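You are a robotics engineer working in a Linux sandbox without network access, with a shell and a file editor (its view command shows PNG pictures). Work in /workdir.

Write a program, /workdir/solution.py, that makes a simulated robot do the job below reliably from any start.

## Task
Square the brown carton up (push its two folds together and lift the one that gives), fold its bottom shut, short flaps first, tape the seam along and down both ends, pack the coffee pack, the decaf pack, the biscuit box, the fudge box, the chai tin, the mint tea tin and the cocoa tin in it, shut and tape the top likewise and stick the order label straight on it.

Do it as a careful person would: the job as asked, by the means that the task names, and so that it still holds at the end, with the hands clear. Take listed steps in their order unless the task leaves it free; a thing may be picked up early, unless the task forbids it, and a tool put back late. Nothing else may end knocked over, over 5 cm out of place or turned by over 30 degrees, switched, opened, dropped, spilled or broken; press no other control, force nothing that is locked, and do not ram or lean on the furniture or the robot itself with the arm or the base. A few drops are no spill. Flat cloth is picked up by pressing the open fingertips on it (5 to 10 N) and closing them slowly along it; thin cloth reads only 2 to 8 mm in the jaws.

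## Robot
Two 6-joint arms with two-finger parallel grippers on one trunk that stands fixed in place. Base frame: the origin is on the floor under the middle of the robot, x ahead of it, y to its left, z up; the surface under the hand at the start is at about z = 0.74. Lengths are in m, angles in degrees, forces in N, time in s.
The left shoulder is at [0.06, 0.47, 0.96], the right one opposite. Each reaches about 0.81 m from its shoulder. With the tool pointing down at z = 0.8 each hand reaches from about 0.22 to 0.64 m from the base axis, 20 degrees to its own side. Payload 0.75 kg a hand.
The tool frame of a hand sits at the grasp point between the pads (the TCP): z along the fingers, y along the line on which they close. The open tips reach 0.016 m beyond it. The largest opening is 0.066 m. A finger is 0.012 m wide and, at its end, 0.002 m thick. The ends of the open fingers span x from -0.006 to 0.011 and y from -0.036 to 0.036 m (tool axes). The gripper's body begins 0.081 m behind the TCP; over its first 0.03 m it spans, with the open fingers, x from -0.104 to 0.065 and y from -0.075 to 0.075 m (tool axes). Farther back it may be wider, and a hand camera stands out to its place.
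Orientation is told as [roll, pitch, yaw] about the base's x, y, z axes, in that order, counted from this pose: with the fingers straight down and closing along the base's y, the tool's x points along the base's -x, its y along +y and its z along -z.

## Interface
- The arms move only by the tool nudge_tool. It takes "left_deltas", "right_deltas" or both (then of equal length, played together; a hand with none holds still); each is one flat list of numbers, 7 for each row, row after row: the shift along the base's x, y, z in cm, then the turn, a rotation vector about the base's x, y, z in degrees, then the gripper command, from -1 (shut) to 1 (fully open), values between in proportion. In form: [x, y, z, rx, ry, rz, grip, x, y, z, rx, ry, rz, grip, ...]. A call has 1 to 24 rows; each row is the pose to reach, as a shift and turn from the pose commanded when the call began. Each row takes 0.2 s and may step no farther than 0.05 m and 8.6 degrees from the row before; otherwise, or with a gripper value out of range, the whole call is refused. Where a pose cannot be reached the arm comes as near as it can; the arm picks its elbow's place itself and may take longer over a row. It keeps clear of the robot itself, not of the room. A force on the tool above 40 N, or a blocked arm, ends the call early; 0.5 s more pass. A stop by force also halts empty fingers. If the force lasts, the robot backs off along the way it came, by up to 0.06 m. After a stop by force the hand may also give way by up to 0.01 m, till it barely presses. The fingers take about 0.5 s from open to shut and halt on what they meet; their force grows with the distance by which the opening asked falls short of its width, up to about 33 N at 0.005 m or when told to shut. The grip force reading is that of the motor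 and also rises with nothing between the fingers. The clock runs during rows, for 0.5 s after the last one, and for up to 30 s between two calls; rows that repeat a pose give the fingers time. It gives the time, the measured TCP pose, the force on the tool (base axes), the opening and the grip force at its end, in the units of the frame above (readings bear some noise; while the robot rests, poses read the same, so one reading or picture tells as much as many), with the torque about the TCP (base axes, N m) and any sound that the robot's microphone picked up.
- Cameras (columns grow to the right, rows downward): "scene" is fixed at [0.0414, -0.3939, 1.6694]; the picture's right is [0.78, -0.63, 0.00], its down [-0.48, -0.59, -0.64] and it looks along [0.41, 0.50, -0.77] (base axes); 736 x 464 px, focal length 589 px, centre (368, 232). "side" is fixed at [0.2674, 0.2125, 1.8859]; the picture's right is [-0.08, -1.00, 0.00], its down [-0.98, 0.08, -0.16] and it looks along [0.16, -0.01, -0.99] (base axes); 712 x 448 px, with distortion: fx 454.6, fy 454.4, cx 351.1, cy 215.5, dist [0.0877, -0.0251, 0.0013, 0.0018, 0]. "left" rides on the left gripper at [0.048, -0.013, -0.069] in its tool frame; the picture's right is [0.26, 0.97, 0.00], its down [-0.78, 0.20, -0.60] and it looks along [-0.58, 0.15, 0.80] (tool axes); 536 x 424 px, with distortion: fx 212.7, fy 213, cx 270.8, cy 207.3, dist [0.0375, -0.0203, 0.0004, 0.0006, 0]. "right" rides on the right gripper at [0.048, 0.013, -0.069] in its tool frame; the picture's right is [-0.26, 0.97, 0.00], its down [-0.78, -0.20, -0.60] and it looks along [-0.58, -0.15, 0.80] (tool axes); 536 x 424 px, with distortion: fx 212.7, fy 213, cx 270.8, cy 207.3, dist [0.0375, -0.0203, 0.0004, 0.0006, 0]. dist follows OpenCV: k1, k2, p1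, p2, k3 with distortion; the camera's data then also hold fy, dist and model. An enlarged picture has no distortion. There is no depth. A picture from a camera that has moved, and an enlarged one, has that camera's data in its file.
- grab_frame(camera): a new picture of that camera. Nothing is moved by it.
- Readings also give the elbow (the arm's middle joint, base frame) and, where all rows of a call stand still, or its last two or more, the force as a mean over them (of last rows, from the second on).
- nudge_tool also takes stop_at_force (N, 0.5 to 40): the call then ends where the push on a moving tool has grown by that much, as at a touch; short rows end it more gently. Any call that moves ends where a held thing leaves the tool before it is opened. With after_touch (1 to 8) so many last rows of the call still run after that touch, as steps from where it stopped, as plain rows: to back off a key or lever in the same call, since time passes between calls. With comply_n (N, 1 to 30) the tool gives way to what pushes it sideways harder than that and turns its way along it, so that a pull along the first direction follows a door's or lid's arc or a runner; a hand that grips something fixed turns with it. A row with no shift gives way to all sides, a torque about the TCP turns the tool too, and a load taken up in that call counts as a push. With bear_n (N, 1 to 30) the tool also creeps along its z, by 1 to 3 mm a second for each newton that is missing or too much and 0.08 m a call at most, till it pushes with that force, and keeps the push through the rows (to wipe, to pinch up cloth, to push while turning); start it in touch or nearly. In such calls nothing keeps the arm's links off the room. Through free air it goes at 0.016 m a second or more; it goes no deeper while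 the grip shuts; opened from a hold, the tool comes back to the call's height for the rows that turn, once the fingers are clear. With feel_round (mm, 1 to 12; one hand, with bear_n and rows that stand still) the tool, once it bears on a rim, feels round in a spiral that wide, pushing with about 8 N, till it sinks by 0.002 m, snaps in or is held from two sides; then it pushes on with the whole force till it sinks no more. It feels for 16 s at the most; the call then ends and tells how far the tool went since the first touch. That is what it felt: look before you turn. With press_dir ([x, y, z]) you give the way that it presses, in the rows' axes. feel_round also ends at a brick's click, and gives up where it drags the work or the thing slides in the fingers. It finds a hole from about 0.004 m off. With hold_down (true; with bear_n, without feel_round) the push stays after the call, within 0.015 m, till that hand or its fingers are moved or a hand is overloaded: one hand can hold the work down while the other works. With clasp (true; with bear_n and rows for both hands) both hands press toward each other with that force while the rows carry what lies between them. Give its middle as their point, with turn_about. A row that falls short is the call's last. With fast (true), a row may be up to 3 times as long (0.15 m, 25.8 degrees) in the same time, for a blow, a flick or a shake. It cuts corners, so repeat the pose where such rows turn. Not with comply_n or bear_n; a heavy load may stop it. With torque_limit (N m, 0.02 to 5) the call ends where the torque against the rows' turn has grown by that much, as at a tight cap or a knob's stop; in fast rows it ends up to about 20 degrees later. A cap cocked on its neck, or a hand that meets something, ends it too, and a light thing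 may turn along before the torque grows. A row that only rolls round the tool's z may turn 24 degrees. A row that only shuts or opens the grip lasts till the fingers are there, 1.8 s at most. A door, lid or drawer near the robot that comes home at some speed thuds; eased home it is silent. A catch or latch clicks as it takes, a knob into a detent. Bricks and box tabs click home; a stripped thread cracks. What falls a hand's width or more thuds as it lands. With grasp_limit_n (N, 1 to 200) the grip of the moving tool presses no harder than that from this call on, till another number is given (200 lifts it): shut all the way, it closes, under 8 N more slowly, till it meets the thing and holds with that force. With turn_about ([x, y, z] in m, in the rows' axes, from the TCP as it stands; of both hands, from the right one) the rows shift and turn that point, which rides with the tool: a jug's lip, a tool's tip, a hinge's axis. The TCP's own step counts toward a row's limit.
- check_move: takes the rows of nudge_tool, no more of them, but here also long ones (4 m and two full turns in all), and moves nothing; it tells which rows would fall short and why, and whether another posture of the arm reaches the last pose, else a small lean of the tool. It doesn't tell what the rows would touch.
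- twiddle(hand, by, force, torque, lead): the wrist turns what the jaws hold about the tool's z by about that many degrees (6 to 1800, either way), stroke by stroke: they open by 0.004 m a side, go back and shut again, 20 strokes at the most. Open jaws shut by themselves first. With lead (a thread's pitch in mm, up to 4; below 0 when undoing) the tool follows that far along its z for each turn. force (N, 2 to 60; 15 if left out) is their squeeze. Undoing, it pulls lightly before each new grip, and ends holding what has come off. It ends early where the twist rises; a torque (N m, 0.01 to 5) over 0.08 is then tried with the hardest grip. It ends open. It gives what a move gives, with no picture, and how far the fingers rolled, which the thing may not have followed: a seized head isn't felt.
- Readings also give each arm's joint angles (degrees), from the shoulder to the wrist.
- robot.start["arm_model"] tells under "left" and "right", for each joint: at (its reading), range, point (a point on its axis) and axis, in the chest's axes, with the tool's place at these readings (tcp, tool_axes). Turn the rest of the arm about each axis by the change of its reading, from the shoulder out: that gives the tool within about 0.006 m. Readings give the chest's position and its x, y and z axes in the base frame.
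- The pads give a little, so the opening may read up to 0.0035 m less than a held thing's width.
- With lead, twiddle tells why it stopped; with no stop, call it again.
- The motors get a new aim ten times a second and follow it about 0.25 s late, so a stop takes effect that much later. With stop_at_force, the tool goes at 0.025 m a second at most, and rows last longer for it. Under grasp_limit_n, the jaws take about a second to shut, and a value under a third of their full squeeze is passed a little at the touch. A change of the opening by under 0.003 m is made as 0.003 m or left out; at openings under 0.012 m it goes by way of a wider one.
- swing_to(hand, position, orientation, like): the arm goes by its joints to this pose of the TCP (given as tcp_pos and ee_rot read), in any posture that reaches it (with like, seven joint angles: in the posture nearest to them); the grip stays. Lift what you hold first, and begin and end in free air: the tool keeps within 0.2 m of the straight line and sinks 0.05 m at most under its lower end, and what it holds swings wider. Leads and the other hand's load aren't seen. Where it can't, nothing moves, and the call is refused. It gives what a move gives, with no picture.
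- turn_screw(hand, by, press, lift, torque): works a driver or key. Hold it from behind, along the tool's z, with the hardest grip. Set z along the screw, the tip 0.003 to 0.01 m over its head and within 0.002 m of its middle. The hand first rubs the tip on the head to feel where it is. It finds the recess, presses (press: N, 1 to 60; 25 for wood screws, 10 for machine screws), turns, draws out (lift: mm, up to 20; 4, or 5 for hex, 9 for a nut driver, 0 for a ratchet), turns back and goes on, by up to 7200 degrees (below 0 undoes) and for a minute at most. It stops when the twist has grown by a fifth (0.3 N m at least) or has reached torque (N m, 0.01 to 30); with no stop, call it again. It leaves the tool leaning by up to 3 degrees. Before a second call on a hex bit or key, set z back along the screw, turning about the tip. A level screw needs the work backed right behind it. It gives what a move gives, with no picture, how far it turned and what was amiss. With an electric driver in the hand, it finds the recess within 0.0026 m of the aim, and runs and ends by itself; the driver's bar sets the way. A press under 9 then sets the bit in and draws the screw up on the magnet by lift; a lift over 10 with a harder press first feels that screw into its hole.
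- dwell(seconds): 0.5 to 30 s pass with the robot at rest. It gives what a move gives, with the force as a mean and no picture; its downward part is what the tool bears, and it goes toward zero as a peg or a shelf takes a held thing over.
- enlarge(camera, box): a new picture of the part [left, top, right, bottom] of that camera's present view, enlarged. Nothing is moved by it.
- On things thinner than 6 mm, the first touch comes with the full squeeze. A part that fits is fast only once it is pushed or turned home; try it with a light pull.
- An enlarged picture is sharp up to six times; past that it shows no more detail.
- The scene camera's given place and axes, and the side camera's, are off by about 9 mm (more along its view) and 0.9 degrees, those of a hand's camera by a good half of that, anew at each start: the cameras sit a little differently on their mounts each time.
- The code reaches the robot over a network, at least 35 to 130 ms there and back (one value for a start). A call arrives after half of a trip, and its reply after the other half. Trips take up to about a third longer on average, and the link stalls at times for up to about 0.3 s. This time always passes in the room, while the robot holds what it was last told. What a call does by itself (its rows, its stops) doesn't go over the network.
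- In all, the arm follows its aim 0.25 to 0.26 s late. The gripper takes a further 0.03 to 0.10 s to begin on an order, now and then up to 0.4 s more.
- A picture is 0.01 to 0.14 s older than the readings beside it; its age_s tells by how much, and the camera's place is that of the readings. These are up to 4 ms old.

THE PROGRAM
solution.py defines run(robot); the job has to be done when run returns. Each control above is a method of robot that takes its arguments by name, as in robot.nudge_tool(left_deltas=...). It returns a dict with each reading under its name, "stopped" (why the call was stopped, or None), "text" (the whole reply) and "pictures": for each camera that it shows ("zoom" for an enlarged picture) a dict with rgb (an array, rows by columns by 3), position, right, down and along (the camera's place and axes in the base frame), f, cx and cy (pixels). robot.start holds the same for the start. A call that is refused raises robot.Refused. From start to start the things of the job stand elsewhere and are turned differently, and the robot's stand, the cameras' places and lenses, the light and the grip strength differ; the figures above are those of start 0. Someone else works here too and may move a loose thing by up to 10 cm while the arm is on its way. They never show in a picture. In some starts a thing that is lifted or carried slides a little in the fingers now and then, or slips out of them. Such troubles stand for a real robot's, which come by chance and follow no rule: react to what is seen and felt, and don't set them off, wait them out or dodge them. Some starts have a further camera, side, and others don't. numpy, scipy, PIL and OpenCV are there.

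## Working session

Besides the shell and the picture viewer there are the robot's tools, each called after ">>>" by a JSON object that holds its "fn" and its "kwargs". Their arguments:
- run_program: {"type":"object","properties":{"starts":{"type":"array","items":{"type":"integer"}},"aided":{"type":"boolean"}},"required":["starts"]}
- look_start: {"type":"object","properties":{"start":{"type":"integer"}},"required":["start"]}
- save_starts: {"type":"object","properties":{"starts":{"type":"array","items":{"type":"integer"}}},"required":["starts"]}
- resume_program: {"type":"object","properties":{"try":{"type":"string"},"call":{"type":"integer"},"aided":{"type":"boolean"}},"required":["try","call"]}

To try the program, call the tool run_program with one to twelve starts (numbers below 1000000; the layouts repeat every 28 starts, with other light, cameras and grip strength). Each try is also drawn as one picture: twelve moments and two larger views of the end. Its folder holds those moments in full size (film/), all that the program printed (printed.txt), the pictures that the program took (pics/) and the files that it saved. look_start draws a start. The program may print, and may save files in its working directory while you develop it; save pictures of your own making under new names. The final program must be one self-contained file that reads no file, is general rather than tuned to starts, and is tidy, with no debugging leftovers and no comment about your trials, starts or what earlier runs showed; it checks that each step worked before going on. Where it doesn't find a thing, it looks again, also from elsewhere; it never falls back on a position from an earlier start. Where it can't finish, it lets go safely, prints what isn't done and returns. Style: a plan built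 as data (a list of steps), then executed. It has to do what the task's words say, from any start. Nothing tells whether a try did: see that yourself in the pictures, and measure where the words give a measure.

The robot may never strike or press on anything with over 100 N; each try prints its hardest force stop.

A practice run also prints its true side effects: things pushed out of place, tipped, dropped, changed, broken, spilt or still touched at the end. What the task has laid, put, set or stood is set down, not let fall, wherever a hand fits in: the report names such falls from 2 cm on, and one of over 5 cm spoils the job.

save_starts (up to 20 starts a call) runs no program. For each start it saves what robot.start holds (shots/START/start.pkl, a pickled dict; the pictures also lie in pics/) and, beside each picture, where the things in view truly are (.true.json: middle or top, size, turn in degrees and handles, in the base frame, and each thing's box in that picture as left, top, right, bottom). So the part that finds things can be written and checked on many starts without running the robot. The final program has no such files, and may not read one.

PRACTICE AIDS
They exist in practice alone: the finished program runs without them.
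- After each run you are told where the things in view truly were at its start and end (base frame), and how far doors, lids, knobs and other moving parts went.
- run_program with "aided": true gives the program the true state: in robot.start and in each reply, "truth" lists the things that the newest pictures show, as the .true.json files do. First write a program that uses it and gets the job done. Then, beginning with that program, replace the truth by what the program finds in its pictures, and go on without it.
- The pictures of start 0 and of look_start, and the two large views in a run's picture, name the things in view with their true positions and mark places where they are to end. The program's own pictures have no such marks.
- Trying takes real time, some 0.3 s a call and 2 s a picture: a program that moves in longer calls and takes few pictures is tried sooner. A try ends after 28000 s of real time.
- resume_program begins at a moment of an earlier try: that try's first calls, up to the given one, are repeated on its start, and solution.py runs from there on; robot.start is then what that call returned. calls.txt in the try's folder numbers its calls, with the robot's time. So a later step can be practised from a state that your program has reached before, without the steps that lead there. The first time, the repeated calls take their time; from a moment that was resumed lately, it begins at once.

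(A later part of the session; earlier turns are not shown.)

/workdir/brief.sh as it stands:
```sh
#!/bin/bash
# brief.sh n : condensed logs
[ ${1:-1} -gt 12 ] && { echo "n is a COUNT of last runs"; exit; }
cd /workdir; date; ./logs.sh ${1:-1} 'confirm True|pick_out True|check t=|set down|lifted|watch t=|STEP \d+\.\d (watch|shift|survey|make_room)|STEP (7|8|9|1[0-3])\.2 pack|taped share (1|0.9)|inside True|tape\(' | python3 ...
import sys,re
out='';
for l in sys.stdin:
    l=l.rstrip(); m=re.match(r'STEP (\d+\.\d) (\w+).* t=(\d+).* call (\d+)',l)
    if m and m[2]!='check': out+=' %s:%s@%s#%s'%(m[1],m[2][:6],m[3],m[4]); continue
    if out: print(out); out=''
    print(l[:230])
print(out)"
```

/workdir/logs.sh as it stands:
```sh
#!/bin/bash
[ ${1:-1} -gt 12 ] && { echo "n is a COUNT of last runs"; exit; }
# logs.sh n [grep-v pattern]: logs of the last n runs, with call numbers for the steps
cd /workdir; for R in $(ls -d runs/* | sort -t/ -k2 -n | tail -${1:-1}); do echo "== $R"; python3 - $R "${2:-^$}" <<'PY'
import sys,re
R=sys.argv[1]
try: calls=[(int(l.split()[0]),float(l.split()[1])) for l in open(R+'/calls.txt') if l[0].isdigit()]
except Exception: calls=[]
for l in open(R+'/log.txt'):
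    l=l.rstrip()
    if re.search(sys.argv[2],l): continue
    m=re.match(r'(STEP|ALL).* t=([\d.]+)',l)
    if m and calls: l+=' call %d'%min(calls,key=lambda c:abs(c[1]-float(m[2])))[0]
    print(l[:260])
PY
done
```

>>> {"fn": "run_program", "kwargs": {"starts": [26,25,24,7,17], "aided": true}}

```text
start 26: the program ran to its end; ended at 1296 s after 840 calls; force stops 0; side effects: none; picture: runs/206_start26/film.png
truly, at the start (base frame, m): brown carton middle [0.343, -0.121, 0.742], turned -57.0 degrees; coffee pack middle [0.308, 0.127, 0.757], turned 14.0 degrees; brown carton inside top [0.305, -0.145, 0.828], turned -57.0 degrees; decaf pack middle [0.607, -0.115, 0.757], turned -132.0 degrees; biscuit box middle [0.307, 0.239, 0.755], turned 54.0 degrees; fudge box middle [0.528, 0.13, 0.754], turned -179.0 degrees; chai tin middle [0.608, 0.188, 0.758], turned 89.0 degrees; mint tea tin middle [0.422, 0.12, 0.758], turned 50.0 degrees; cocoa tin middle [0.54, 0.262, 0.758], turned -116.0 degrees; order label middle [0.774, -0.486, 0.815], turned -92.0 degrees; brown carton left wall middle [0.324, -0.091, 0.749], turned to 2.0 degrees (shut 90.0, open 0.0); brown carton left bottom flap middle [0.248, -0.14, 0.749], turned to 0.0 degrees (shut 90.0, open 0.0); brown carton front bottom flap middle [0.264, -0.171, 0.742], turned to 0.0 degrees (shut 90.0, open 0.0); brown carton left top flap middle [0.399, -0.043, 0.749], turned to 0.0 degrees (shut 90.0, open 0.0); brown carton front top flap middle [0.422, -0.07, 0.742], turned to 0.0 degrees (shut 90.0, open 0.0); brown carton back wall middle [0.434, -0.264, 0.752], turned to 178.0 degrees (shut 90.0, open 0.0)
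truly, at the end (base frame, m): brown carton middle [0.41, 0.034, 0.792], turned -21.0 degrees; coffee pack middle [0.356, 0.026, 0.764], turned -20.0 degrees; brown carton inside top [0.379, -0.047, 0.748], turned -21.0 degrees; decaf pack middle [0.452, -0.013, 0.764], turned 159.0 degrees; biscuit box middle [0.318, -0.089, 0.762], turned -22.0 degrees; fudge box middle [0.413, -0.12, 0.761], turned 158.0 degrees; chai tin middle [0.435, -0.07, 0.765], turned 67.0 degrees; mint tea tin middle [0.382, -0.05, 0.761], turned -22.0 degrees; cocoa tin middle [0.332, -0.032, 0.765], turned -112.0 degrees; order label middle [0.368, -0.086, 0.845], turned -110.0 degrees; brown carton back top flap middle [0.37, -0.09, 0.843], turned to 90.2 degrees (shut 90.0, open 0.0); brown carton front top flap middle [0.395, -0.006, 0.843], turned to 90.2 degrees (shut 90.0, open 0.0); brown carton right top flap middle [0.455, -0.077, 0.839], turned to 90.0 degrees (shut 90.0, open 0.0); brown carton left top flap middle [0.309, -0.019, 0.839], turned to 90.0 degrees (shut 90.0, open 0.0); brown carton back wall middle [0.354, -0.13, 0.792], turned to 92.2 degrees (shut 90.0, open 0.0); brown carton left wall middle [0.268, -0.005, 0.792], turned to 87.8 degrees (shut 90.0, open 0.0)
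truly, parts that move: brown carton left wall turns from 90 (shut) to 0 (open) degrees: 2 at the start, 2 to 135 on the way, 87.8 at the end; brown carton left bottom flap turns from 90 (shut) to 0 (open) degrees: 0 at the start, 0 to 153.6 on the way, 89.7 at the end; brown carton front bottom flap turns from 90 (shut) to 0 (open) degrees: 0 at the start, 0 to 90.4 on the way, 90 at the end; brown carton left top flap turns from 90 (shut) to 0 (open) degrees: 0 at the start, 0 to 129.5 on the way, 90 at the end; brown carton front top flap turns from 90 (shut) to 0 (open) degrees: 0 at the start, 0 to 90.3 on the way, 90.2 at the end; brown carton back wall turns from 90 (shut) to 0 (open) degrees: 178 at the start, 45 to 178 on the way, 92.2 at the end; brown carton back top flap turns from 90 (shut) to 0 (open) degrees: 0 at the start, -0.8 to 90.3 on the way, 90.2 at the end; brown carton right bottom flap turns from 90 (shut) to 0 (open) degrees: -0 at the start, -0 to 152.1 on the way, 89.8 at the end

start 25: the program ran to its end; ended at 1059 s after 712 calls; force stops 0; side effects: none; picture: runs/206_start25/film.png
truly, at the start (base frame, m): coffee pack middle [0.323, 0.192, 0.757], turned 1.0 degrees; brown carton inside top [0.446, -0.131, 0.828], turned -95.0 degrees; decaf pack middle [0.688, 0.142, 0.757], turned 93.0 degrees; biscuit box middle [0.431, 0.329, 0.755], turned -100.0 degrees; fudge box middle [0.675, -0.145, 0.754], turned 84.0 degrees; chai tin middle [0.312, 0.287, 0.758], turned 22.0 degrees; mint tea tin middle [0.521, 0.335, 0.758], turned 108.0 degrees; cocoa tin middle [0.497, 0.224, 0.758], turned -13.0 degrees; order label middle [0.695, -0.47, 0.815], turned -90.0 degrees; brown carton left bottom flap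 middle [0.404, -0.091, 0.749], turned to 0.0 degrees (shut 90.0, open 0.0); brown carton front bottom flap middle [0.397, -0.126, 0.742], turned to 0.0 degrees (shut 90.0, open 0.0); brown carton left wall middle [0.494, -0.1, 0.749], turned to 2.0 degrees (shut 90.0, open 0.0); brown carton back bottom flap middle [0.381, -0.295, 0.752], turned to 0.0 degrees (shut 90.0, open 0.0); brown carton back wall middle [0.475, -0.304, 0.752], turned to 178.0 degrees (shut 90.0, open 0.0); brown carton left top flap middle [0.583, -0.108, 0.749], turned to 0.0 degrees (shut 90.0, open 0.0); brown carton front top flap middle [0.584, -0.144, 0.742], turned to 0.0 degrees (shut 90.0, open 0.0)
truly, at the end (base frame, m): brown carton middle [0.419, 0.03, 0.792], turned -21.0 degrees; coffee pack middle [0.369, 0.019, 0.764], turned -19.0 degrees; brown carton inside top [0.388, -0.051, 0.748], turned -21.0 degrees; decaf pack middle [0.462, -0.015, 0.764], turned 159.0 degrees; biscuit box middle [0.324, -0.091, 0.762], turned 156.0 degrees; fudge box middle [0.417, -0.128, 0.761], turned 160.0 degrees; chai tin middle [0.443, -0.074, 0.765], turned -112.0 degrees; mint tea tin middle [0.392, -0.056, 0.761], turned 69.0 degrees; cocoa tin middle [0.345, -0.038, 0.765], turned -21.0 degrees; order label middle [0.374, -0.09, 0.845], turned -110.0 degrees; brown carton back top flap middle [0.378, -0.094, 0.843], turned to 90.2 degrees (shut 90.0, open 0.0); brown carton front top flap middle [0.403, -0.01, 0.843], turned to 90.2 degrees (shut 90.0, open 0.0); brown carton right top flap middle [0.464, -0.081, 0.839], turned to 90.0 degrees (shut 90.0, open 0.0); brown carton back wall middle [0.363, -0.135, 0.792], turned to 92.1 degrees (shut 90.0, open 0.0); brown carton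 left top flap middle [0.318, -0.023, 0.839], turned to 90.0 degrees (shut 90.0, open 0.0); brown carton left wall middle [0.277, -0.01, 0.792], turned to 87.9 degrees (shut 90.0, open 0.0)
truly, parts that move: brown carton left bottom flap turns from 90 (shut) to 0 (open) degrees: 0 at the start, 0 to 154.4 on the way, 89.7 at the end; brown carton front bottom flap turns from 90 (shut) to 0 (open) degrees: 0 at the start, 0 to 90.4 on the way, 90 at the end; brown carton left wall turns from 90 (shut) to 0 (open) degrees: 2 at the start, 2 to 135 on the way, 87.9 at the end; brown carton back bottom flap turns from 90 (shut) to 0 (open) degrees: 0 at the start, -0.7 to 90.4 on the way, 90 at the end; brown carton back wall turns from 90 (shut) to 0 (open) degrees: 178 at the start, 45 to 178 on the way, 92.1 at the end; brown carton left top flap turns from 90 (shut) to 0 (open) degrees: 0 at the start, 0 to 129.5 on the way, 90 at the end; brown carton front top flap turns from 90 (shut) to 0 (open) degrees: 0 at the start, 0 to 90.3 on the way, 90.2 at the end; brown carton back top flap turns from 90 (shut) to 0 (open) degrees: 0 at the start, -0.4 to 90.3 on the way, 90.2 at the end

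start 24: the program ran to its end; ended at 1140 s after 755 calls; force stops 0; side effects: none; picture: runs/206_start24/film.png
truly, at the start (base frame, m): brown carton middle [0.459, -0.054, 0.742], turned -115.0 degrees; coffee pack middle [0.337, 0.362, 0.757], turned 71.0 degrees; brown carton inside top [0.418, -0.035, 0.828], turned -115.0 degrees; decaf pack middle [0.448, 0.177, 0.757], turned -108.0 degrees; biscuit box middle [0.487, 0.396, 0.755], turned 138.0 degrees; fudge box middle [0.604, 0.139, 0.754], turned -138.0 degrees; chai tin middle [0.317, 0.226, 0.758], turned 179.0 degrees; mint tea tin middle [0.555, 0.273, 0.758], turned 129.0 degrees; cocoa tin middle [0.286, 0.097, 0.758], turned -80.0 degrees; order label middle [0.668, -0.367, 0.815], turned -63.0 degrees; brown carton back bottom flap middle [0.301, -0.168, 0.752], turned to 0.0 degrees (shut 90.0, open 0.0); brown carton front bottom flap middle [0.374, -0.014, 0.742], turned to 0.0 degrees (shut 90.0, open 0.0); brown carton left bottom flap middle [0.393, 0.016, 0.749], turned to 0.0 degrees (shut 90.0, open 0.0); brown carton back wall middle [0.386, -0.208, 0.752], turned to 178.0 degrees (shut 90.0, open 0.0); brown carton left wall middle [0.474, -0.022, 0.749], turned to 2.0 degrees (shut 90.0, open 0.0); brown carton back top flap middle [0.471, -0.248, 0.752], turned to 0.0 degrees (shut 90.0, open 0.0)
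truly, at the end (base frame, m): brown carton middle [0.43, 0.023, 0.792], turned -22.0 degrees; coffee pack middle [0.374, 0.018, 0.764], turned -22.0 degrees; brown carton inside top [0.397, -0.057, 0.748], turned -22.0 degrees; decaf pack middle [0.476, -0.027, 0.764], turned -22.0 degrees; biscuit box middle [0.328, -0.095, 0.762], turned 157.0 degrees; fudge box middle [0.424, -0.135, 0.761], turned -22.0 degrees; chai tin middle [0.449, -0.085, 0.765], turned -23.0 degrees; mint tea tin middle [0.401, -0.062, 0.761], turned 157.0 degrees; cocoa tin middle [0.351, -0.039, 0.765], turned -112.0 degrees; order label middle [0.384, -0.096, 0.845], turned -113.0 degrees; brown carton back top flap middle [0.386, -0.1, 0.843], turned to 90.2 degrees (shut 90.0, open 0.0); brown carton front top flap middle [0.414, -0.017, 0.843], turned to 90.2 degrees (shut 90.0, open 0.0); brown carton left top flap middle [0.327, -0.028, 0.839], turned to 90.0 degrees (shut 90.0, open 0.0); brown carton back wall middle [0.37, -0.14, 0.792], turned to 91.9 degrees (shut 90.0, open 0.0); brown carton right top flap middle [0.472, -0.089, 0.839], turned to 90.0 degrees (shut 90.0, open 0.0); brown carton left wall middle [0.287, -0.013, 0.792], turned to 88.1 degrees (shut 90.0, open 0.0)
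truly, parts that move: brown carton back bottom flap turns from 90 (shut) to 0 (open) degrees: 0 at the start, -0.4 to 90.4 on the way, 90 at the end; brown carton front bottom flap turns from 90 (shut) to 0 (open) degrees: 0 at the start, -0.4 to 90.4 on the way, 90 at the end; brown carton left bottom flap turns from 90 (shut) to 0 (open) degrees: 0 at the start, 0 to 154.8 on the way, 89.7 at the end; brown carton back wall turns from 90 (shut) to 0 (open) degrees: 178 at the start, 45 to 178 on the way, 91.9 at the end; brown carton left wall turns from 90 (shut) to 0 (open) degrees: 2 at the start, 2 to 135 on the way, 88.1 at the end; brown carton back top flap turns from 90 (shut) to 0 (open) degrees: 0 at the start, -1.5 to 90.3 on the way, 90.2 at the end; brown carton left top flap turns from 90 (shut) to 0 (open) degrees: 0 at the start, -1.2 to 129.5 on the way, 90 at the end; brown carton front top flap turns from 90 (shut) to 0 (open) degrees: 0 at the start, 0 to 90.3 on the way, 90.2 at the end

start 7: the program ran to its end; ended at 1002 s after 687 calls; force stops 0; side effects: none; picture: runs/206_start7/film.png
truly, at the start (base frame, m): brown carton middle [0.432, 0.075, 0.742], turned -86.0 degrees; coffee pack middle [0.333, 0.344, 0.757], turned 131.0 degrees; brown carton inside top [0.388, 0.071, 0.828], turned -86.0 degrees; decaf pack middle [0.618, 0.335, 0.757], turned 42.0 degrees; biscuit box middle [0.638, 0.468, 0.755], turned -9.0 degrees; fudge box middle [0.505, 0.384, 0.754], turned 35.0 degrees; chai tin middle [0.315, 0.531, 0.758], turned 121.0 degrees; mint tea tin middle [0.459, 0.472, 0.758], turned 82.0 degrees; cocoa tin middle [0.638, 0.169, 0.758], turned -173.0 degrees; order label middle [0.725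, -0.273, 0.815], turned -116.0 degrees; brown carton back bottom flap middle [0.351, -0.102, 0.752], turned to 0.0 degrees (shut 90.0, open 0.0); brown carton front bottom flap middle [0.339, 0.068, 0.742], turned to 0.0 degrees (shut 90.0, open 0.0); brown carton left bottom flap middle [0.34, 0.103, 0.749], turned to 0.0 degrees (shut 90.0, open 0.0); brown carton back wall middle [0.444, -0.095, 0.752], turned to 178.0 degrees (shut 90.0, open 0.0); brown carton left wall middle [0.43, 0.11, 0.749], turned to 2.0 degrees (shut 90.0, open 0.0); brown carton back top flap middle [0.538, -0.088, 0.752], turned to 0.0 degrees (shut 90.0, open 0.0)
truly, at the end (base frame, m): brown carton middle [0.414, 0.027, 0.792], turned -23.0 degrees; decaf pack middle [0.452, -0.017, 0.764], turned -23.0 degrees; biscuit box middle [0.314, -0.087, 0.762], turned 151.0 degrees; fudge box middle [0.414, -0.133, 0.761], turned -20.0 degrees; chai tin middle [0.441, -0.081, 0.765], turned -24.0 degrees; mint tea tin middle [0.389, -0.058, 0.761], turned -23.0 degrees; cocoa tin middle [0.332, -0.034, 0.765], turned -23.0 degrees; order label middle [0.365, -0.096, 0.845], turned -114.0 degrees; brown carton back top flap middle [0.37, -0.096, 0.843], turned to 90.2 degrees (shut 90.0, open 0.0); brown carton front top flap middle [0.398, -0.013, 0.843], turned to 90.2 degrees (shut 90.0, open 0.0); red tape gun middle [0.413, -0.326, 0.769], turned 10.0 degrees; brown carton right top flap middle [0.456, -0.086, 0.839], turned to 90.0 degrees (shut 90.0, open 0.0); brown carton left top flap middle [0.312, -0.023, 0.839], turned to 90.0 degrees (shut 90.0, open 0.0); brown carton back wall middle [0.353, -0.136, 0.792], turned to 92.2 degrees (shut 90.0, open 0.0); brown carton right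 wall middle [0.496, -0.102, 0.792], turned to 87.8 degrees (shut 90.0, open 0.0); brown carton left wall middle [0.271, -0.008, 0.792], turned to 87.8 degrees (shut 90.0, open 0.0)
truly, parts that move: brown carton back bottom flap turns from 90 (shut) to 0 (open) degrees: 0 at the start, -1.3 to 90.4 on the way, 90 at the end; brown carton front bottom flap turns from 90 (shut) to 0 (open) degrees: 0 at the start, 0 to 90.4 on the way, 90 at the end; brown carton left bottom flap turns from 90 (shut) to 0 (open) degrees: 0 at the start, 0 to 153.4 on the way, 89.7 at the end; brown carton back wall turns from 90 (shut) to 0 (open) degrees: 178 at the start, 45 to 178 on the way, 92.2 at the end; brown carton left wall turns from 90 (shut) to 0 (open) degrees: 2 at the start, 2 to 135 on the way, 87.8 at the end; brown carton back top flap turns from 90 (shut) to 0 (open) degrees: 0 at the start, -0.8 to 90.3 on the way, 90.2 at the end; brown carton front top flap turns from 90 (shut) to 0 (open) degrees: 0 at the start, 0 to 90.3 on the way, 90.2 at the end; brown carton left top flap turns from 90 (shut) to 0 (open) degrees: 0 at the start, 0 to 128.8 on the way, 90 at the end

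start 17: the program ran to its end; ended at 1030 s after 685 calls; force stops 0; side effects: tp chai was dropped, not set down; picture: runs/206_start17/film.png
truly, at the start (base frame, m): brown carton middle [0.465, 0.018, 0.742], turned -97.0 degrees; coffee pack middle [0.453, 0.272, 0.757], turned 76.0 degrees; brown carton inside top [0.421, 0.024, 0.828], turned -97.0 degrees; decaf pack middle [0.375, 0.28, 0.757], turned -92.0 degrees; biscuit box middle [0.468, 0.446, 0.755], turned -116.0 degrees; fudge box middle [0.6, 0.182, 0.754], turned -137.0 degrees; chai tin middle [0.289, 0.38, 0.758], turned 25.0 degrees; mint tea tin middle [0.359, 0.489, 0.758], turned -50.0 degrees; cocoa tin middle [0.582, 0.404, 0.758], turned -174.0 degrees; order label middle [0.645, -0.32, 0.815], turned -90.0 degrees; brown carton back bottom flap middle [0.35, -0.138, 0.752], turned to 0.0 degrees (shut 90.0, open 0.0); brown carton front bottom flap middle [0.372, 0.03, 0.742], turned to 0.0 degrees (shut 90.0, open 0.0); brown carton left bottom flap middle [0.38, 0.065, 0.749], turned to 0.0 degrees (shut 90.0, open 0.0); brown carton back wall middle [0.443, -0.15, 0.752], turned to 178.0 degrees (shut 90.0, open 0.0); brown carton left wall middle [0.47, 0.053, 0.749], turned to 2.0 degrees (shut 90.0, open 0.0); brown carton back top flap middle [0.536, -0.163, 0.752], turned to 0.0 degrees (shut 90.0, open 0.0)
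truly, at the end (base frame, m): brown carton middle [0.42, 0.029, 0.792], turned -22.0 degrees; coffee pack middle [0.366, 0.022, 0.764], turned -23.0 degrees; decaf pack middle [0.457, -0.015, 0.764], turned -22.0 degrees; biscuit box middle [0.321, -0.092, 0.762], turned 158.0 degrees; fudge box middle [0.428, -0.123, 0.761], turned 156.0 degrees; chai tin middle [0.457, -0.062, 0.771], turned 160.0 degrees; mint tea tin middle [0.395, -0.057, 0.761], turned -22.0 degrees; cocoa tin middle [0.341, -0.035, 0.765], turned 157.0 degrees; order label middle [0.374, -0.091, 0.845], turned -113.0 degrees; brown carton back top flap middle [0.377, -0.094, 0.843], turned to 90.2 degrees (shut 90.0, open 0.0); brown carton front top flap middle [0.404, -0.011, 0.843], turned to 90.2 degrees (shut 90.0, open 0.0); brown carton right top flap middle [0.462, -0.084, 0.839], turned to 90.0 degrees (shut 90.0, open 0.0); red tape gun middle [0.413, -0.383, 0.769], turned 6.0 degrees; brown carton left top flap middle [0.318, -0.021, 0.839], turned to 90.0 degrees (shut 90.0, open 0.0); brown carton back wall middle [0.36, -0.134, 0.792], turned to 92.2 degrees (shut 90.0, open 0.0); brown carton left wall middle [0.277, -0.006, 0.792], turned to 87.8 degrees (shut 90.0, open 0.0)
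truly, parts that move: brown carton back bottom flap turns from 90 (shut) to 0 (open) degrees: 0 at the start, -0.6 to 90.4 on the way, 90 at the end; brown carton front bottom flap turns from 90 (shut) to 0 (open) degrees: 0 at the start, 0 to 90.4 on the way, 90 at the end; brown carton left bottom flap turns from 90 (shut) to 0 (open) degrees: 0 at the start, 0 to 154.2 on the way, 89.7 at the end; brown carton back wall turns from 90 (shut) to 0 (open) degrees: 178 at the start, 45 to 178 on the way, 92.2 at the end; brown carton left wall turns from 90 (shut) to 0 (open) degrees: 2 at the start, 2 to 135 on the way, 87.8 at the end; brown carton back top flap turns from 90 (shut) to 0 (open) degrees: 0 at the start, 0 to 90.3 on the way, 90.2 at the end; brown carton left top flap turns from 90 (shut) to 0 (open) degrees: 0 at the start, 0 to 129.5 on the way, 90 at the end; brown carton front top flap turns from 90 (shut) to 0 (open) degrees: 0 at the start, -1.4 to 90.3 on the way, 90.2 at the end
```

```bash
cd /workdir; ./brief.sh 5; for n in 26 25 24 7 17; do echo == $n; grep -v '^ \|^STEP' runs/206_start$n/printed.txt | head -20; done
```

```text
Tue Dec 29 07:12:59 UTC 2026
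== runs/206_start17
 2.0:free_f@30#22
   handy (470,19,-8) -> (476,59,-8) (27,18,-16)
   spare place fudge box (590,275,90)
   handy (482,55,-8) -> (482,55,-8) (28,12,11)
 2.1:square@104#53 3.0:stand_@156#81 4.1:fold_s@185#95 5.1:fold_l@236#125 5.2:take_g@260#138 5.3:tape@273#148
  >> t=325.1 heard: snap
     t=325.1 roller (-123,3,-30) tilt -0.7 skew -1.8 pitch 52 F(-4,1,1) load 5.0 o22.6 left (-5,-4,4)
 5.4:put_gu@332#196 6.0:put_gu@365#214 7.0:turn_o@365#214
   turn t=384.1 angle 360 low 136 l(16,-93,35) r(17,88,34)
   turn t=386.0 angle 103 low 186 l(12,-94,30) r(14,89,24)
   turn t=391.2 angle 247 low 207 l(9,-93,20) r(11,88,23)
   turn t=391.2 seen 254
   turn t=395.0 angle 123 low 179 l(4,-95,32) r(8,89,32)
   turn t=395.0 seen 130
   turn t=397.8 angle 165 low 175 l(2,-94,29) r(6,88,30)
   turn t=397.8 seen 166
   turn t=402.5 angle 186 low 65 l(-1,-93,25) r(2,88,25)
   turn t=404.8 angle 180 low 52 l(-3,-152,105) r(4,144,110)
   taped share 0.04
 14.2:pack@701#457 15.2:fold_s@769#509 16.0:trap_s@801#527 17.1:fold_l@853#561 17.2:take_g@881#576 17.3:tape@893#586
  >> t=947.2 heard: snap
     t=947.2 roller (-128,1,-31) tilt 0.0 skew -1.2 pitch 47 F(-5,4,2) load 4.0 o22.2 left (0,0,5)
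 17.4:put_gu@954#636 18.0:take_l@984#653
   sized q0.84 orde(5,0,90) z2
   took label t=999.2 | r p(515,-315,945) e(1,0,-2) r0.6 F(2,0,-4) o0.0
   has label True q0.00
 19.0:lay_la@999#663 19.1:smooth@1017#676
   labelled True label at(-5,-44,1) yaw -0.2 tilt 0 est (396,-52,793) y-23 sh86 U(87,91,88,88) | err(6,0,1) -0.5 up(0,0,10) phi88 bT=90 fT=90 lT=90 rT=90
 20.0:put_gu@1029#681
ALL DONE t=1029 real 1550 call 681
== runs/206_start24
   spare place cocoa tin (415,300,0)
 2.0:free_f@77#40
   handy (454,-49,-24) -> (454,-49,-24) (12,13,45)
 2.1:square@77#40 3.0:stand_@123#65 4.1:fold_s@152#80 5.1:fold_l@204#112 5.2:take_g@228#125 5.3:tape@244#136
  >> t=299.6 heard: snap
     t=299.6 roller (-123,0,-32) tilt -0.2 skew -1.4 pitch 47 F(-2,1,-1) load 4.0 o23.0 left (-5,-3,5)
 5.4:put_gu@307#185 6.0:put_gu@344#204 7.0:turn_o@344#204
   turn t=357.0 angle 360 low 136 l(4,-90,35) r(5,86,36)
   turn t=358.9 angle 1 low 239 l(3,-90,35) r(5,87,35)
   turn t=364.0 angle 187 low 173 l(9,-90,35) r(13,86,33)
   turn t=364.0 seen 190
   turn t=366.1 angle 169 low 172 l(10,-90,34) r(12,85,31)
   turn t=366.1 seen 170
   turn t=370.5 angle 183 low 60 l(8,-90,32) r(10,86,29)
   turn t=372.8 angle 180 low 52 l(3,-150,103) r(10,145,108)
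   taped share 0.04
   turn fudge box (598,145,43)
   turned t=557 (553,170,43)
  >> t=569.6 stopped in row 6 (left hand): the held thing left the tool; the commanded pose is now the measured one
   FAILED t=569.6 | l p(521,135,860) e(0,0,0) r0.0 F(-1,0,0) o19.2 | r p(321,-303,1078) e(0,0,0) r0.0 F(-2,0,-1) o65.8
    est (386,-49,793) y-54 sh87 U(-1,2,1,-1) | err(-4,4,0) 0.4 up(0,0,10) phi88 fB=90 lB=90
pack the fudge box: stopped in row 6 (left hand): the held thing left the tool; the commanded pose is now the measured one
   recovered t=584
STEP 11.3 check false t=586.8 call 386
  >> t=701.6 stopped in row 5 (left hand): the held thing left the tool; the commanded pose is now the measured one
   FAILED t=701.6 | l p(530,296,843) e(0,0,0) r0.0 F(0,0,0) o17.8 | r p(322,-303,1071) e(0,0,0) r0.0 F(1,0,0) o65.8
    est (387,-49,793) y-54 sh87 U(-1,1,1,-1) | err(-4,4,1) 0.3 up(0,0,10) phi88
pack the mint tea tin: stopped in row 5 (left hand): the held thing left the tool; the commanded pose is now the measured one
   recovered t=720
STEP 13.3 check false t=722.4 call 478
 14.2:pack@766#511 15.2:fold_s@827#557 16.0:trap_s@860#575
  >> t=907.2 right hand out of reach, approached as far as the arm can: row 1 (row 1: the arm can't take that pose from this posture; short by 0.0 m and 3.0 degrees)
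 17.1:fold_l@931#624 17.2:take_g@958#638 17.3:tape@973#648
  >> t=1027.2 heard: snap, rip
     t=1027.2 roller (-124,-3,-39) tilt -0.2 skew -1.7 pitch 36 F(-5,4,0) load 5.4 o22.8 left (-5,-4,6) rip
  >> t=1030.4 heard: snap
     t=1030.4 roller (-125,-1,-32) tilt 0.8 skew -1.7 pitch 52 F(-4,3,2) load 5.0 o22.8 left (-5,-4,6)
 17.4:put_gu@1038#698 18.0:take_l@1078#718
   sized q0.84 orde(-1,7,-90) z1
   took label t=1094.1 | r p(549,-428,942) e(3,1,0) r0.5 F(8,-1,-3) o0.2
   has label True q0.00
 19.0:lay_la@1094#728 19.1:smooth@1125#746
   labelled True label at(4,-42,1) yaw -1.1 tilt 0 est (396,-55,793) y-22 sh86 U(88,92,86,90) | err(-4,3,1) 0.1 up(0,0,10) phi88 bT=90 fT=90 lT=90 rT=90
 20.0:put_gu@1139#751
ALL DONE t=1139 real 1706 call 751
== runs/206_start25
   pick_out False q0.90 coff none
 2.0:free_f@75#39
   handy (492,-135,-5) -> (466,-95,-5) (4,35,-16)
   handy (472,-97,-5) -> (472,-97,-5) (15,32,14)
 2.1:square@92#52 3.0:stand_@143#82 4.1:fold_s@172#96 5.1:fold_l@223#126 5.2:take_g@247#139 5.3:tape@263#150
  >> t=317.4 heard: snap
     t=317.4 roller (-125,2,-31) tilt 0.0 skew -1.8 pitch 47 F(-2,2,0) load 4.0 o22.3 left (-5,-4,5)
 5.4:put_gu@324#197 6.0:put_gu@363#216 7.0:turn_o@363#216
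   turn t=377.4 angle 360 low 136 l(10,-91,34) r(13,90,34)
   turn t=379.2 angle 2 low 240 l(9,-91,33) r(12,90,34)
   turn t=384.3 angle 193 low 180 l(3,-90,29) r(8,90,31)
   turn t=384.3 seen 194
   turn t=386.3 angle 171 low 176 l(3,-91,30) r(8,90,32)
   turn t=386.3 seen 170
   turn t=390.5 angle 185 low 65 l(1,-91,26) r(5,90,28)
   turn t=392.7 angle 180 low 52 l(-1,-149,108) r(5,148,111)
   taped share 0.04
   turn decaf pack (692,144,-87)
   turned t=495 (570,84,-87)
   turn fudge box (680,-145,84)
   turned t=595 (562,-209,83)
 14.2:pack@718#482 15.2:fold_s@782#529 16.0:trap_s@814#546 17.1:fold_l@868#583 17.2:take_g@895#597 17.3:tape@911#608
  >> t=965.9 heard: snap
     t=965.9 roller (-128,-1,-30) tilt 0.3 skew -1.1 pitch 48 F(-3,3,0) load 4.0 o22.0 left (-3,-2,5)
 17.4:put_gu@973#657 18.0:take_l@1009#675
   sized q0.84 orde(2,1,-90) z3
   took label t=1026.7 | r p(562,-463,950) e(2,1,2) r0.1 F(6,0,-3) o0.0
   has label True q0.00
 19.0:lay_la@1026#688 19.1:smooth@1047#703
   labelled True label at(-5,-43,1) yaw 0.6 tilt 0 est (393,-51,793) y-21 sh88 U(87,85,84,82) | err(2,1,1) -0.0 up(0,0,10) phi88 bT=90 fT=90 lT=90 rT=90
 20.0:put_gu@1059#708
ALL DONE t=1059 real 1583 call 708
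== runs/206_start26
   spare place coffee pack (440,225,0)
   spare place mint tea tin (440,350,0)
 2.0:free_f@102#57
   handy (351,-124,32) -> (351,-124,0) (2,35,52)
   handy (367,-128,13) -> (367,-128,7) (25,37,30)
   handy (372,-129,7) -> (372,-129,7) (25,33,29)
 2.1:square@141#82 3.0:stand_@195#111 4.1:fold_s@225#126 5.1:fold_l@279#157 5.2:take_g@306#171 5.3:tape@322#182
  >> t=378.9 heard: snap
     t=378.9 roller (-129,0,-32) tilt -0.2 skew -1.9 pitch 48 F(-3,0,0) load 4.0 o21.9 left (-4,-4,5)
 5.4:put_gu@386#229 6.0:put_gu@426#248 7.0:turn_o@426#248
   turn t=440.9 angle 360 low 136 l(18,-89,36) r(21,90,35)
   turn t=442.9 angle 4 low 241 l(16,-88,37) r(21,91,36)
   turn t=448.2 angle 183 low 175 l(-1,-88,35) r(0,90,33)
   turn t=448.2 seen 186
   turn t=452.4 angle 184 low 61 l(-4,-88,32) r(-2,90,30)
   turn t=454.9 angle 180 low 52 l(-6,-149,107) r(1,147,111)
   taped share 0.04
 14.2:pack@749#482 15.2:fold_s@823#536 16.0:trap_s@858#554 17.1:fold_l@912#590 17.2:take_g@941#605 17.3:tape@957#616
  >> t=1010.1 heard: snap, rip
     t=1010.1 roller (-133,2,-13) tilt -0.2 skew -0.1 pitch 30 F(-9,4,3) load 7.0 o21.9 left (-5,-5,6) rip
  >> t=1014.2 heard: snap, rip
     t=1014.2 roller (-130,-3,-39) tilt 0.1 skew -0.9 pitch 36 F(-5,4,0) load 3.9 o21.9 left (-5,-5,6) rip
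  >> t=1016.5 heard: snap
     t=1016.5 roller (-130,0,-31) tilt -0.1 skew -0.9 pitch 48 F(-6,3,2) load 4.0 o21.9 left (-5,-5,6)
 17.4:put_gu@1024#666
   taped share 0.57
STEP 17.5 check false t=1061.1 call 685
   FAILED t=1061.1 | l p(376,220,1068) e(-4,2,4) r1.6 F(4,0,-1) o65.9 | r p(219,-22,932) e(2,0,0) r1.8 F(1,8,-2) o65.6
    est (392,-53,793) y-21 sh86 U(88,90,86,88) | err(10,-4,1) -0.7 up(0,0,10) phi88 bT=90 fT=90 lB=90 lT=90
shut and tape the top: it didn't work
   recovered t=1075
   taped share 0.57
STEP 17.5 check false t=1091.6 call 708
 17.1:fold_l@1091#708 17.2:take_g@1121#723 17.3:tape@1138#734
  >> t=1196.2 heard: snap
     t=1196.2 roller (-130,0,-32) tilt -0.2 skew -1.1 pitch 48 F(-5,4,2) load 4.0 o21.9 left (-3,-4,6)
 17.4:put_gu@1204#782 18.0:take_l@1240#801
   sized q0.85 orde(7,-6,90) z0
   took label t=1260.9 | r p(647,-479,947) e(5,0,6) r0.5 F(8,2,-3) o0.0
   has label True q0.00
 19.0:lay_la@1260#816 19.1:smooth@1283#831
   labelled True label at(-10,-41,1) yaw 1.4 tilt 0 est (392,-52,793) y-21 sh87 U(87,88,86,88) | err(10,-4,1) -0.6 up(0,0,10) phi88 bT=90 fT=90 lT=90 rT=90
 20.0:put_gu@1295#836
ALL DONE t=1296 real 1940 call 838
== runs/206_start7
 2.0:free_f@29#22
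   handy (441,77,4) -> (438,117,0) (31,16,-16)
   handy (450,115,-2) -> (450,115,-2) (33,12,14)
 2.1:square@72#36 3.0:stand_@123#65 4.1:fold_s@155#81 5.1:fold_l@205#112 5.2:take_g@230#125 5.3:tape@242#135
  >> t=293.3 heard: snap
     t=293.3 roller (-130,1,-31) tilt -0.9 skew -1.1 pitch 48 F(-4,4,3) load 4.0 o21.8 left (-5,-2,2)
 5.4:put_gu@300#183 6.0:put_gu@328#201 7.0:turn_o@328#201
   turn t=344.7 angle 360 low 136 l(15,-93,37) r(18,83,34)
   turn t=346.6 angle 1 low 240 l(14,-93,37) r(16,83,34)
   turn t=351.8 angle 147 low 173 l(2,-93,37) r(6,82,40)
   turn t=351.8 seen 146
   turn t=354.0 angle 172 low 171 l(1,-93,34) r(4,83,37)
   turn t=354.0 seen 174
   turn t=357.0 angle 180 low 56 l(1,-93,33) r(3,83,36)
   turn t=359.2 angle 180 low 52 l(-3,-154,106) r(3,139,109)
   taped share 0.00
 14.2:pack@644#437
   spare place cocoa tin (540,200,60)
 15.2:fold_s@742#504 16.0:trap_s@774#522 17.1:fold_l@826#558 17.2:take_g@854#573 17.3:tape@865#582
  >> t=916.4 heard: snap
     t=916.4 roller (-131,1,-30) tilt -0.2 skew -1.1 pitch 48 F(-6,3,2) load 4.0 o22.1 left (-3,-2,2)
 17.4:put_gu@924#630 18.0:take_l@952#648
   sized q0.85 orde(11,3,-90) z3
   took label t=971.4 | r p(612,-209,941) e(2,0,-3) r0.7 F(1,0,-4) o0.0
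   has label True q0.00
 19.0:lay_la@971#664 19.1:smooth@989#678
   labelled True label at(-9,-52,1) yaw -0.6 tilt 0 est (394,-52,793) y-23 sh86 U(87,88,87,87) | err(11,3,1) -0.8 up(0,0,10) phi88 bT=90 fT=90 lT=90 rT=90
 20.0:put_gu@1002#683
ALL DONE t=1002 real 1501 call 683

== 26
== 25
== 24
== 7
== 17
```

```bash
cd /workdir; cat src/pack.py
```

```text
# ---------------------------------------------------------------- the job: packing

PACKING_YAW, FLOOR, WORK_RADIUS = -55, -0.0965, 0.165
SLOTS = {"coffee pack": (-0.055, 0.058), "decaf pack": (0.055, 0.058), "biscuit box": (-0.045, -0.058), "fudge box": (0.06, -0.058),
         "chai tin": (0.063, -0.003), "mint tea tin": (0.005, -0.003), "cocoa tin": (-0.06, -0.003)}


def way_down(pose):
    """The poses by which a hand comes to a good."""
    return [pose.back(0.08).shifted(0.025 * Z), pose.back(0.022).shifted(0.015 * Z), pose]


def pushed_round(item, end, side, angle):
    """A good's pose once a push on a long side, near an end, has turned it so far."""
    pivot = -end * X * (0.27 * norm(item.size[:2])) ** 2 / (item.size[0] / 2 - 0.011)
    return item.pose.turned(Z, -end * side * angle, item.pose @ pivot)


def way_round(item, end, side, angle, axes):
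    """The poses by which shut fingers with these axes push a good round."""
    def hand(share, off=0.0, up=0.0):
        pose = pushed_round(item, end, side, angle * share)
        off += 0.006 + max(0.0, 0.014 * side * pose.R[:, 1] @ axes[:, 2] / -axes[2, 2])
        return fingertip(pose @ (item.size * vec(end / 2, side / 2, 1) + vec(-0.011 * end, side * off, up - 0.014)), axes)
    return [hand(0, 0.01, 0.03).back(0.06), hand(0, 0.01, 0.025), hand(0, 0.01), *map(hand, np.linspace(0, 1, 5)), hand(1, 0.008, 0.02).back(0.05)]


def way_along(item, shift, axes):
    """The poses by which shut fingers with these axes draw a good along by its top."""
    hand = lambda share, up=0.0: fingertip(item.pose @ (Z * (item.size[2] + 0.002 + up)) + share * shift, axes)
    return [hand(0, 0.03).back(0.05), hand(0, 0.03), hand(0, 0.012), *map(hand, (0, 0, 0.5, 1)), hand(1, 0.03).back(0.03)]


def way_in(arm, top, item, grasp):
    """The best way of a good from above the carton into its slot, with its score; goods along a wall go in tilted."""
    (x, y), options = SLOTS[item.name], []
    row = round(y / 0.06)
    for yaw, tilt, dx in product((0, 180), (20, 24, 26, 28) if row else (0,), (0, -0.008, 0.008)):
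        slot = Pose((x + dx, y, FLOOR + 0.003), rot(Z, yaw)).turned(X, row * tilt, vec(0, y - row * item.size[1] / 2, FLOOR + 0.003))
        hull = slot @ grasp @ HAND_HULL
        gaps = (vec(LENGTH, WIDTH) / 2 - np.abs(hull[:, :2])).min(1) + 0.005 * (HAND_HULL[:, 2] < -0.1)  # what comes later only brushes the flaps aside
        fit = gaps[hull[:, 2] < FLAP + 0.012].min()
        if fit > 0.005:
            low = top @ slot @ grasp
            above = [low.shifted(0.22 * Z).turned(np.cross(low.p - arm.shoulder, Z), turn) for turn in (0, 10, 20, 30)]
            way = [next((pose for pose in above if arm.slack(pose) > 5), above[-1]), low.shifted(0.11 * Z), low]
            options.append((less(ease(arm, way, enough=6), abs(dx) / 0.01 - dx * np.sign(x) / 0.02 + tilt / 15 - min(fit, 0.014) / 0.0015), way))
    return max((option for option in options if option[0] is not None), key=lambda option: option[0], default=None)


def packing_carton():
    """The carton as it is to stand for packing."""
    carton = Carton()
    carton.lying = False
    carton.arrange(np.r_[SPOT, PACKING_YAW, 90, np.full(4, 90), np.zeros(4)])
    return carton


class Packer(Taper):
    """Moves the goods."""

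    def picks(self, item, blocks, pose=None):
        """The free ways to take a good by its long sides: (score, (arm, the good's turn that the grasp is told in, grasp))."""
        spare = 0.4 * (item.size[0] - item.size[1])
        for arm in self.arms:
            room = self.rig.clearance(arm, 0.064, blocks)
            for along, tilt, yaw in product({0.0, -spare, spare}, (0, -12, 12, -24, 24, -33, 33, -41, 41, -48, 48), range(0, 360, item.period)):
                turn, grasp = Pose(R=rot(Z, yaw)), fingertip(vec(along, 0, item.size[2] - 0.018), tool_axes(lean(tilt, 0), Y))
                way = way_down((pose or item.pose) @ turn @ grasp)
                score = ease(arm, way[::-1]) and room(way[0]) > 0.01 and ease(arm, way[:0:-1], room, 8)
                if score:
                    yield score - abs(along) / 0.01 - 2 * (tilt / 30) ** 2, (arm, turn, grasp)

    def nudges(self, item, blocks):
        """The free ways to draw or turn a good on the table, best so that it can then be gripped: (score, (arm, way, force, its pose then))."""
        arm = min(self.arms, key=lambda arm: norm(item.pose.p - arm.shoulder))
        room, out = self.rig.clearance(arm, 0, blocks), math.degrees(math.atan2(*(item.pose.p - arm.shoulder)[1::-1]))
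        shifts = [-length * heading(out + aside) for length, aside in product((0.05, 0.09, 0.13), (0, 30, -30, 55, -55))]
        moves = [(item.pose.shifted(shift), partial(way_along, item, shift), 2 * unit(shift) - 4 * Z, norm(shift) / 0.05) for shift in shifts]
        moves += [(pushed_round(item, *manner), partial(way_round, item, *manner), np.zeros(3), 3 + manner[2] / 30)
                  for manner in product((1, -1), (1, -1), (25, 40, 55, 70))]
        for pose, way_for, force, cost in moves:
            gap = gap_to(blocks[1:], np.vstack([item.pose.toward(pose, share) @ item.balls[:, :3] for share in (0.5, 0.75, 1)]))
            then = sorted(score for score, _ in self.picks(item, blocks, pose)) if gap > 0.03 else []
            gain = then[-1] + min(len(then), 12) / 2 if then else -60 * norm(pose.p - arm.shoulder)
            for tilt, roll in product((15, 25, 33, 41), (1, -1)) if then or (gap > 0.03 and force.any()) else []:
                way = way_for(tool_axes(lean(tilt, out), roll * heading(out + 90)))
                score = ease(arm, way) and ease(arm, way, room, 6)
                if score:
                    yield score + gain + min(gap, 0.06) / 0.005 - tilt / 8 - cost, (arm, way, force, pose)

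    def plan_packing(self, item, carton):
        """The best pick that takes a good straight into a carton, if there is one."""
        best = (-np.inf, None)
        for score, (arm, turn, grasp) in sorted(self.picks(item, self.obstacles(item, self.carton) + carton.bulk()), key=lambda pick: -pick[0]):
            way = score + 16 > best[0] and way_in(arm, carton.top, item, grasp)
            if way and score + way[0] > best[0]:
                best = (score + way[0], (arm, turn, grasp))
        return best[1]

    def lift(self, item, choose):
        """Takes a good up by the pick that `choose` gives; gives the arm that has it."""
        rig = self.rig

        def plan():
            arm, turn, grasp = pick = choose()
            self.stand_back(rig.other(arm))
            return {arm: way_down(item.pose @ turn @ grasp)[:2]}, pick

        arm, turn, grasp = self.approach(item, plan)
        way = way_down(item.pose @ turn @ grasp)
        rig.move(arm, way[1], way[2], speed=0.08)
        if not -0.008 < rig.grip(arm, 0, hold=9, grasp_limit_n=12) - item.size[1] < 0.007:
            raise Failed("the %s isn't between the fingers" % item.name)
        item.on_table = False
        arm.carry(item, grasp.inv())
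        rig.push(arm, way[1], way[0], speed=0.1)
        return arm

    def nudge(self, item):
        """Draws or turns a good with a fingertip to where it can be gripped."""
        rig = self.rig

        def plan():
            arm, way, force, pose = best_of(self.nudges(item, self.obstacles(item)), "reach the " + item.name)
            self.stand_back(rig.other(arm))
            return {arm: way[:2]}, (arm, [item.pose.inv() @ hand for hand in way], force, pose)

        arm, way, force, pose = self.approach(item, plan)
        way = [item.pose @ hand for hand in way]
        rig.grip(arm, 0, grasp_limit_n=200)
        rig.move(arm, way[1], way[2], speed=0.06)
        rig.push(arm, *way[3:], load=[force * Z] + [force] * (len(way) - 5) + [np.zeros(3)], speed=0.04)
        item.arrange(place_of(pose))
        self.find(item)

    def spare_place(self, arm, busy):
        """The hand's way to a free place, outside some circles, from where the good that it holds can be packed."""
        item, carton, blocks = arm.holds, self.carton, self.obstacles()[1:]
        room, came_from = self.rig.clearance(arm, 0.066, blocks), item.state
        busy = busy + [(SPOT, WORK_RADIUS + 0.06)] + [(carton.state[:2] + (0, y), 0.13) for y in (-0.3, 0.17) if carton.lying]
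        spots = [vec(x, y, TABLE) for x in np.arange(0.29, 0.63, 0.025) for y in np.arange(-0.45, 0.56, 0.025)
                 if all(norm(at - (x, y)) > radius for at, radius in busy)]
        cost = lambda spot: (norm(spot[:2] - came_from[:2]) - 5 * min(gap_to(blocks, [spot]), 0.09)
                             + 3 * max(0.55, min(norm((spot - other.shoulder)[:2]) for other in self.arms)))
        for spot in sorted(spots, key=cost)[:80]:
            for yaw in range(0, 360, 30):
                item.arrange([*spot[:2], yaw])
                way = way_down(item.pose @ arm.in_hand.inv())
                free = gap_to(blocks, item.pose @ item.balls[:, :3]) > 0.045 and ease(arm, way[::-1])
                if free and (ease(arm, way, room) or 0) > 7 and self.plan_packing(item, packing_carton()):
                    return way
        raise Failed("there is no place for the " + item.name)

    def put_aside(self, arm, *busy):
        way = self.spare_place(arm, list(busy))
        self.rig.travel({arm: way[:2]})
        self.rig.settle(arm)
        self.set_down(arm, way[2], 0.066)
        self.rig.move(arm, way[1], way[0], speed=0.12)

    def can_move(self, item, blocks):
        return any(self.picks(item, blocks)) or any(self.nudges(item, blocks))

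    def fetch(self, item):
        """Brings a good to where it is out of the way and easier to pack from, or else the neighbour that hems it in."""
        busy = []
        if not self.can_move(item, self.obstacles(item)):
            busy.append((item.state[:2], 0.25))
            near = sorted((other for other in self.goods.values() if other is not item and other.on_table and other.gap(item.state) < 0.2
                           and self.can_move(other, self.obstacles(other))), key=lambda other: other.gap(item.state))
            item = next((other for other in near if self.can_move(item, self.obstacles(item, other))), (near + [item])[0])
        if any(self.picks(item, self.obstacles(item))):
            self.put_aside(self.lift(item, lambda: best_of(self.picks(item, self.obstacles(item)), "take the " + item.name)), *busy)
        else:
            self.nudge(item)

    def in_the_way(self):
        """The goods that lie where the carton is to be worked on, or that no hand could get at once it stands there."""
        blocks = ROOM + packing_carton().bulk()
        return [item for item in self.goods.values() if item.gap(SPOT) < WORK_RADIUS or not self.can_move(item, blocks)]

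    def make_room(self):
        for item in self.in_the_way():
            for _ in range(3):
                if item in self.in_the_way():
                    self.fetch(item)

    def has_room(self):
        return not self.in_the_way()

    def lower(self, arm, above, low):
        """Lowers a good into the carton in short steps, and a little aside if it or the hand meets something; gives where to let go."""
        x, y = np.round(np.array(SLOTS[arm.holds.name]) / 0.06)
        for aside in ((0, 0, 0), (-x, -y or 1, 0), (-x, -2 * y or -1, 0)):
            shift = 0.006 * self.carton.top.R @ aside
            self.rig.move(arm, above.shifted(shift), speed=0.12)
            self.rig.settle(arm)
            for height in (0.08, 0.06, 0.04, 0.02):
                self.rig.move(arm, low.shifted(shift + height * Z), speed=0.1)
                if arm.pose.p[2] - arm.aim.p[2] > 0.007:
                    self.rig.push(arm, arm.aim)
                if arm.pose.p[2] - arm.aim.p[2] > 0.007:
                    break
            else:
                return low.shifted(shift)
        if arm.pose.p[2] - low.p[2] > 0.04:
            raise Failed("the %s doesn't go down into the carton" % arm.holds.name)
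        return arm.aim

    def pack(self, name):
        rig, item, carton = self.rig, self.goods[name], self.carton

        def choose():
            for _ in range(4):
                pick = self.plan_packing(item, carton)
                if pick:
                    return pick
                self.fetch(item)
            raise Failed("there is no way to pack the " + name)

        arm = self.lift(item, choose)
        way = way_in(arm, carton.top, item, arm.in_hand.inv())[1]
        rig.travel({arm: way[:1]})
        if not self.confirm(carton, [rig.look(rig.other(arm))]):
            raise Failed("the carton has moved")
        low = self.lower(arm, *way[1:])
        upright = (low @ arm.in_hand).R[:, 2]
        self.set_down(arm, low, 0.066 if upright[2] < 0.99 else item.size[1] + 0.008)
        item.on_table = False
        rig.push(arm, low.shifted(0.022 * upright), way[1], way[0], speed=0.12)

    def sees_inside(self, item):
        """Looks down into the carton for a good."""
        floor = self.carton.top @ Pose(FLOOR * Z)
        for arm in self.arms:
            for x, y, z in ((0, 0.01, 0.34), (-0.05, 0.04, 0.33), (0.03, 0.07, 0.33)):
                pose = self.rig.vantage(arm, floor.p, [floor.p + vec(x, y * arm.side, z)])
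                if pose:
                    self.rig.travel({arm: [pose, pose]}, grip=1)
                    views = [self.rig.look(arm)]
                    for area in (around(floor @ (*SLOTS[item.name], 0), 0.02), around(floor.p, 0.11)):
                        place, fit = search(views, item, area)
                        if fit > 0.4 and np.all(np.abs(floor.inv() @ vec(*place[:2], TABLE))[:2] < (LENGTH / 2 - 0.01, WIDTH / 2 - 0.01)):
                            return True
            self.stand_back(arm)
        return False

    def is_packed(self, name):
        """Looks for a good where it was left, in the carton or on the table, and if it isn't seen there, in the other place."""
        item = self.goods[name]
        here, there = (self.seek, self.sees_inside) if item.on_table else (self.sees_inside, self.seek)
        if not here(item) and there(item):
            item.on_table = not item.on_table
        return not item.on_table
```

```bash
cd /workdir; grep -n 'STEP 1[123]\.' runs/206_start17/log.txt | head -20; awk '/STEP 11.0/,/STEP 14.0/' runs/206_start17/log.txt | cut -c1-260; ls runs/206_start17 runs/206_start17/pics | head -30; grep -rl "dropped" runs/*/ 2>/dev/null | head
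```

```text
89:STEP 11.0 watch  t=567.1
91:STEP 11.1 shift -55 t=572.2
92:STEP 11.2 pack fudge box t=572.2
98:STEP 12.0 watch  t=611.5
100:STEP 12.1 shift -55 t=616.6
101:STEP 12.2 pack chai tin t=616.6
107:STEP 13.0 watch  t=652.3
109:STEP 13.1 shift -55 t=657.5
110:STEP 13.2 pack mint tea tin t=657.5
STEP 11.0 watch  t=567.1
   watch t=572 m0.97 q0.94 n4 est (389,-48,793) y-55 sh87 U(0,0,0,1) | err(6,1,1) -0.4 up(0,0,10) phi88 
STEP 11.1 shift -55 t=572.2
STEP 11.2 pack fudge box t=572.2
   confirm True q0.90 fudg(6,3,-1)
   confirm True q0.83 fudg(7,5,-2)
   lifted fudge box t=592 left g(-16,0,26) z(41,0,-91) o43.3
   set down t=603.9 | l p(379,-108,783) e(1,1,0) r0.4 F(-5,6,3) o65.9
   inside True fit 0.70 at(62,-51,-82) yaw -1 tilt 0
STEP 12.0 watch  t=611.5
   watch t=617 m0.97 q0.88 n4 est (389,-48,793) y-55 sh87 U(0,2,-1,1) | err(6,1,1) -0.3 up(0,0,10) phi88 
STEP 12.1 shift -55 t=616.6
STEP 12.2 pack chai tin t=616.6
   confirm True q0.82 chai(6,0,0)
   confirm True q0.81 chai(7,0,-1)
   lifted chai tin t=629 left g(-7,0,33) z(54,0,-84) o47.4
   set down t=644.7 | l p(424,-99,794) e(5,-3,11) r2.1 F(-4,7,10) o57.7
   inside True fit 0.48 at(66,18,-72) yaw 1 tilt 90
STEP 13.0 watch  t=652.3
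   watch t=658 m0.96 q0.93 n4 est (389,-47,793) y-55 sh87 U(-1,0,1,1) | err(5,2,1) -0.4 up(0,0,10) phi88 
STEP 13.1 shift -55 t=657.5
STEP 13.2 pack mint tea tin t=657.5
   confirm True q0.86 mint(4,3,-1)
   confirm True q0.86 mint(5,4,-1)
   lifted mint tea tin t=674 left g(-4,0,34) z(41,0,-91) o47.4
   set down t=689.0 | l p(387,-49,781) e(0,1,-3) r0.3 F(3,-5,4) o55.9
   inside True fit 0.67 at(6,-3,-81) yaw 0 tilt 0
STEP 14.0 watch  t=696.7
runs/206_start17:
calls.txt
end.png
film
film.png
log.txt
pics
printed.txt
solution.py
v0067_confirm.pkl
v0069_confirm.pkl
v0093_confirm.pkl
v0104_watch.pkl
v0111_confirm.pkl
v0156_watch.pkl
v0166_confirm.pkl
v0185_watch.pkl
v0190_confirm.pkl
v0214_watch.pkl
v0220_confirm.pkl
v0236_watch.pkl
v0242_confirm.pkl
v0260_watch.pkl
v0267_confirm.pkl
v0268_confirm.pkl
v0273_gun.pkl
v0282_gun.pkl
v0284_gun.pkl
v0285_gun.pkl
v0287_gun.pkl
runs/181_start36/log.txt
runs/181_start36/solution.py
```

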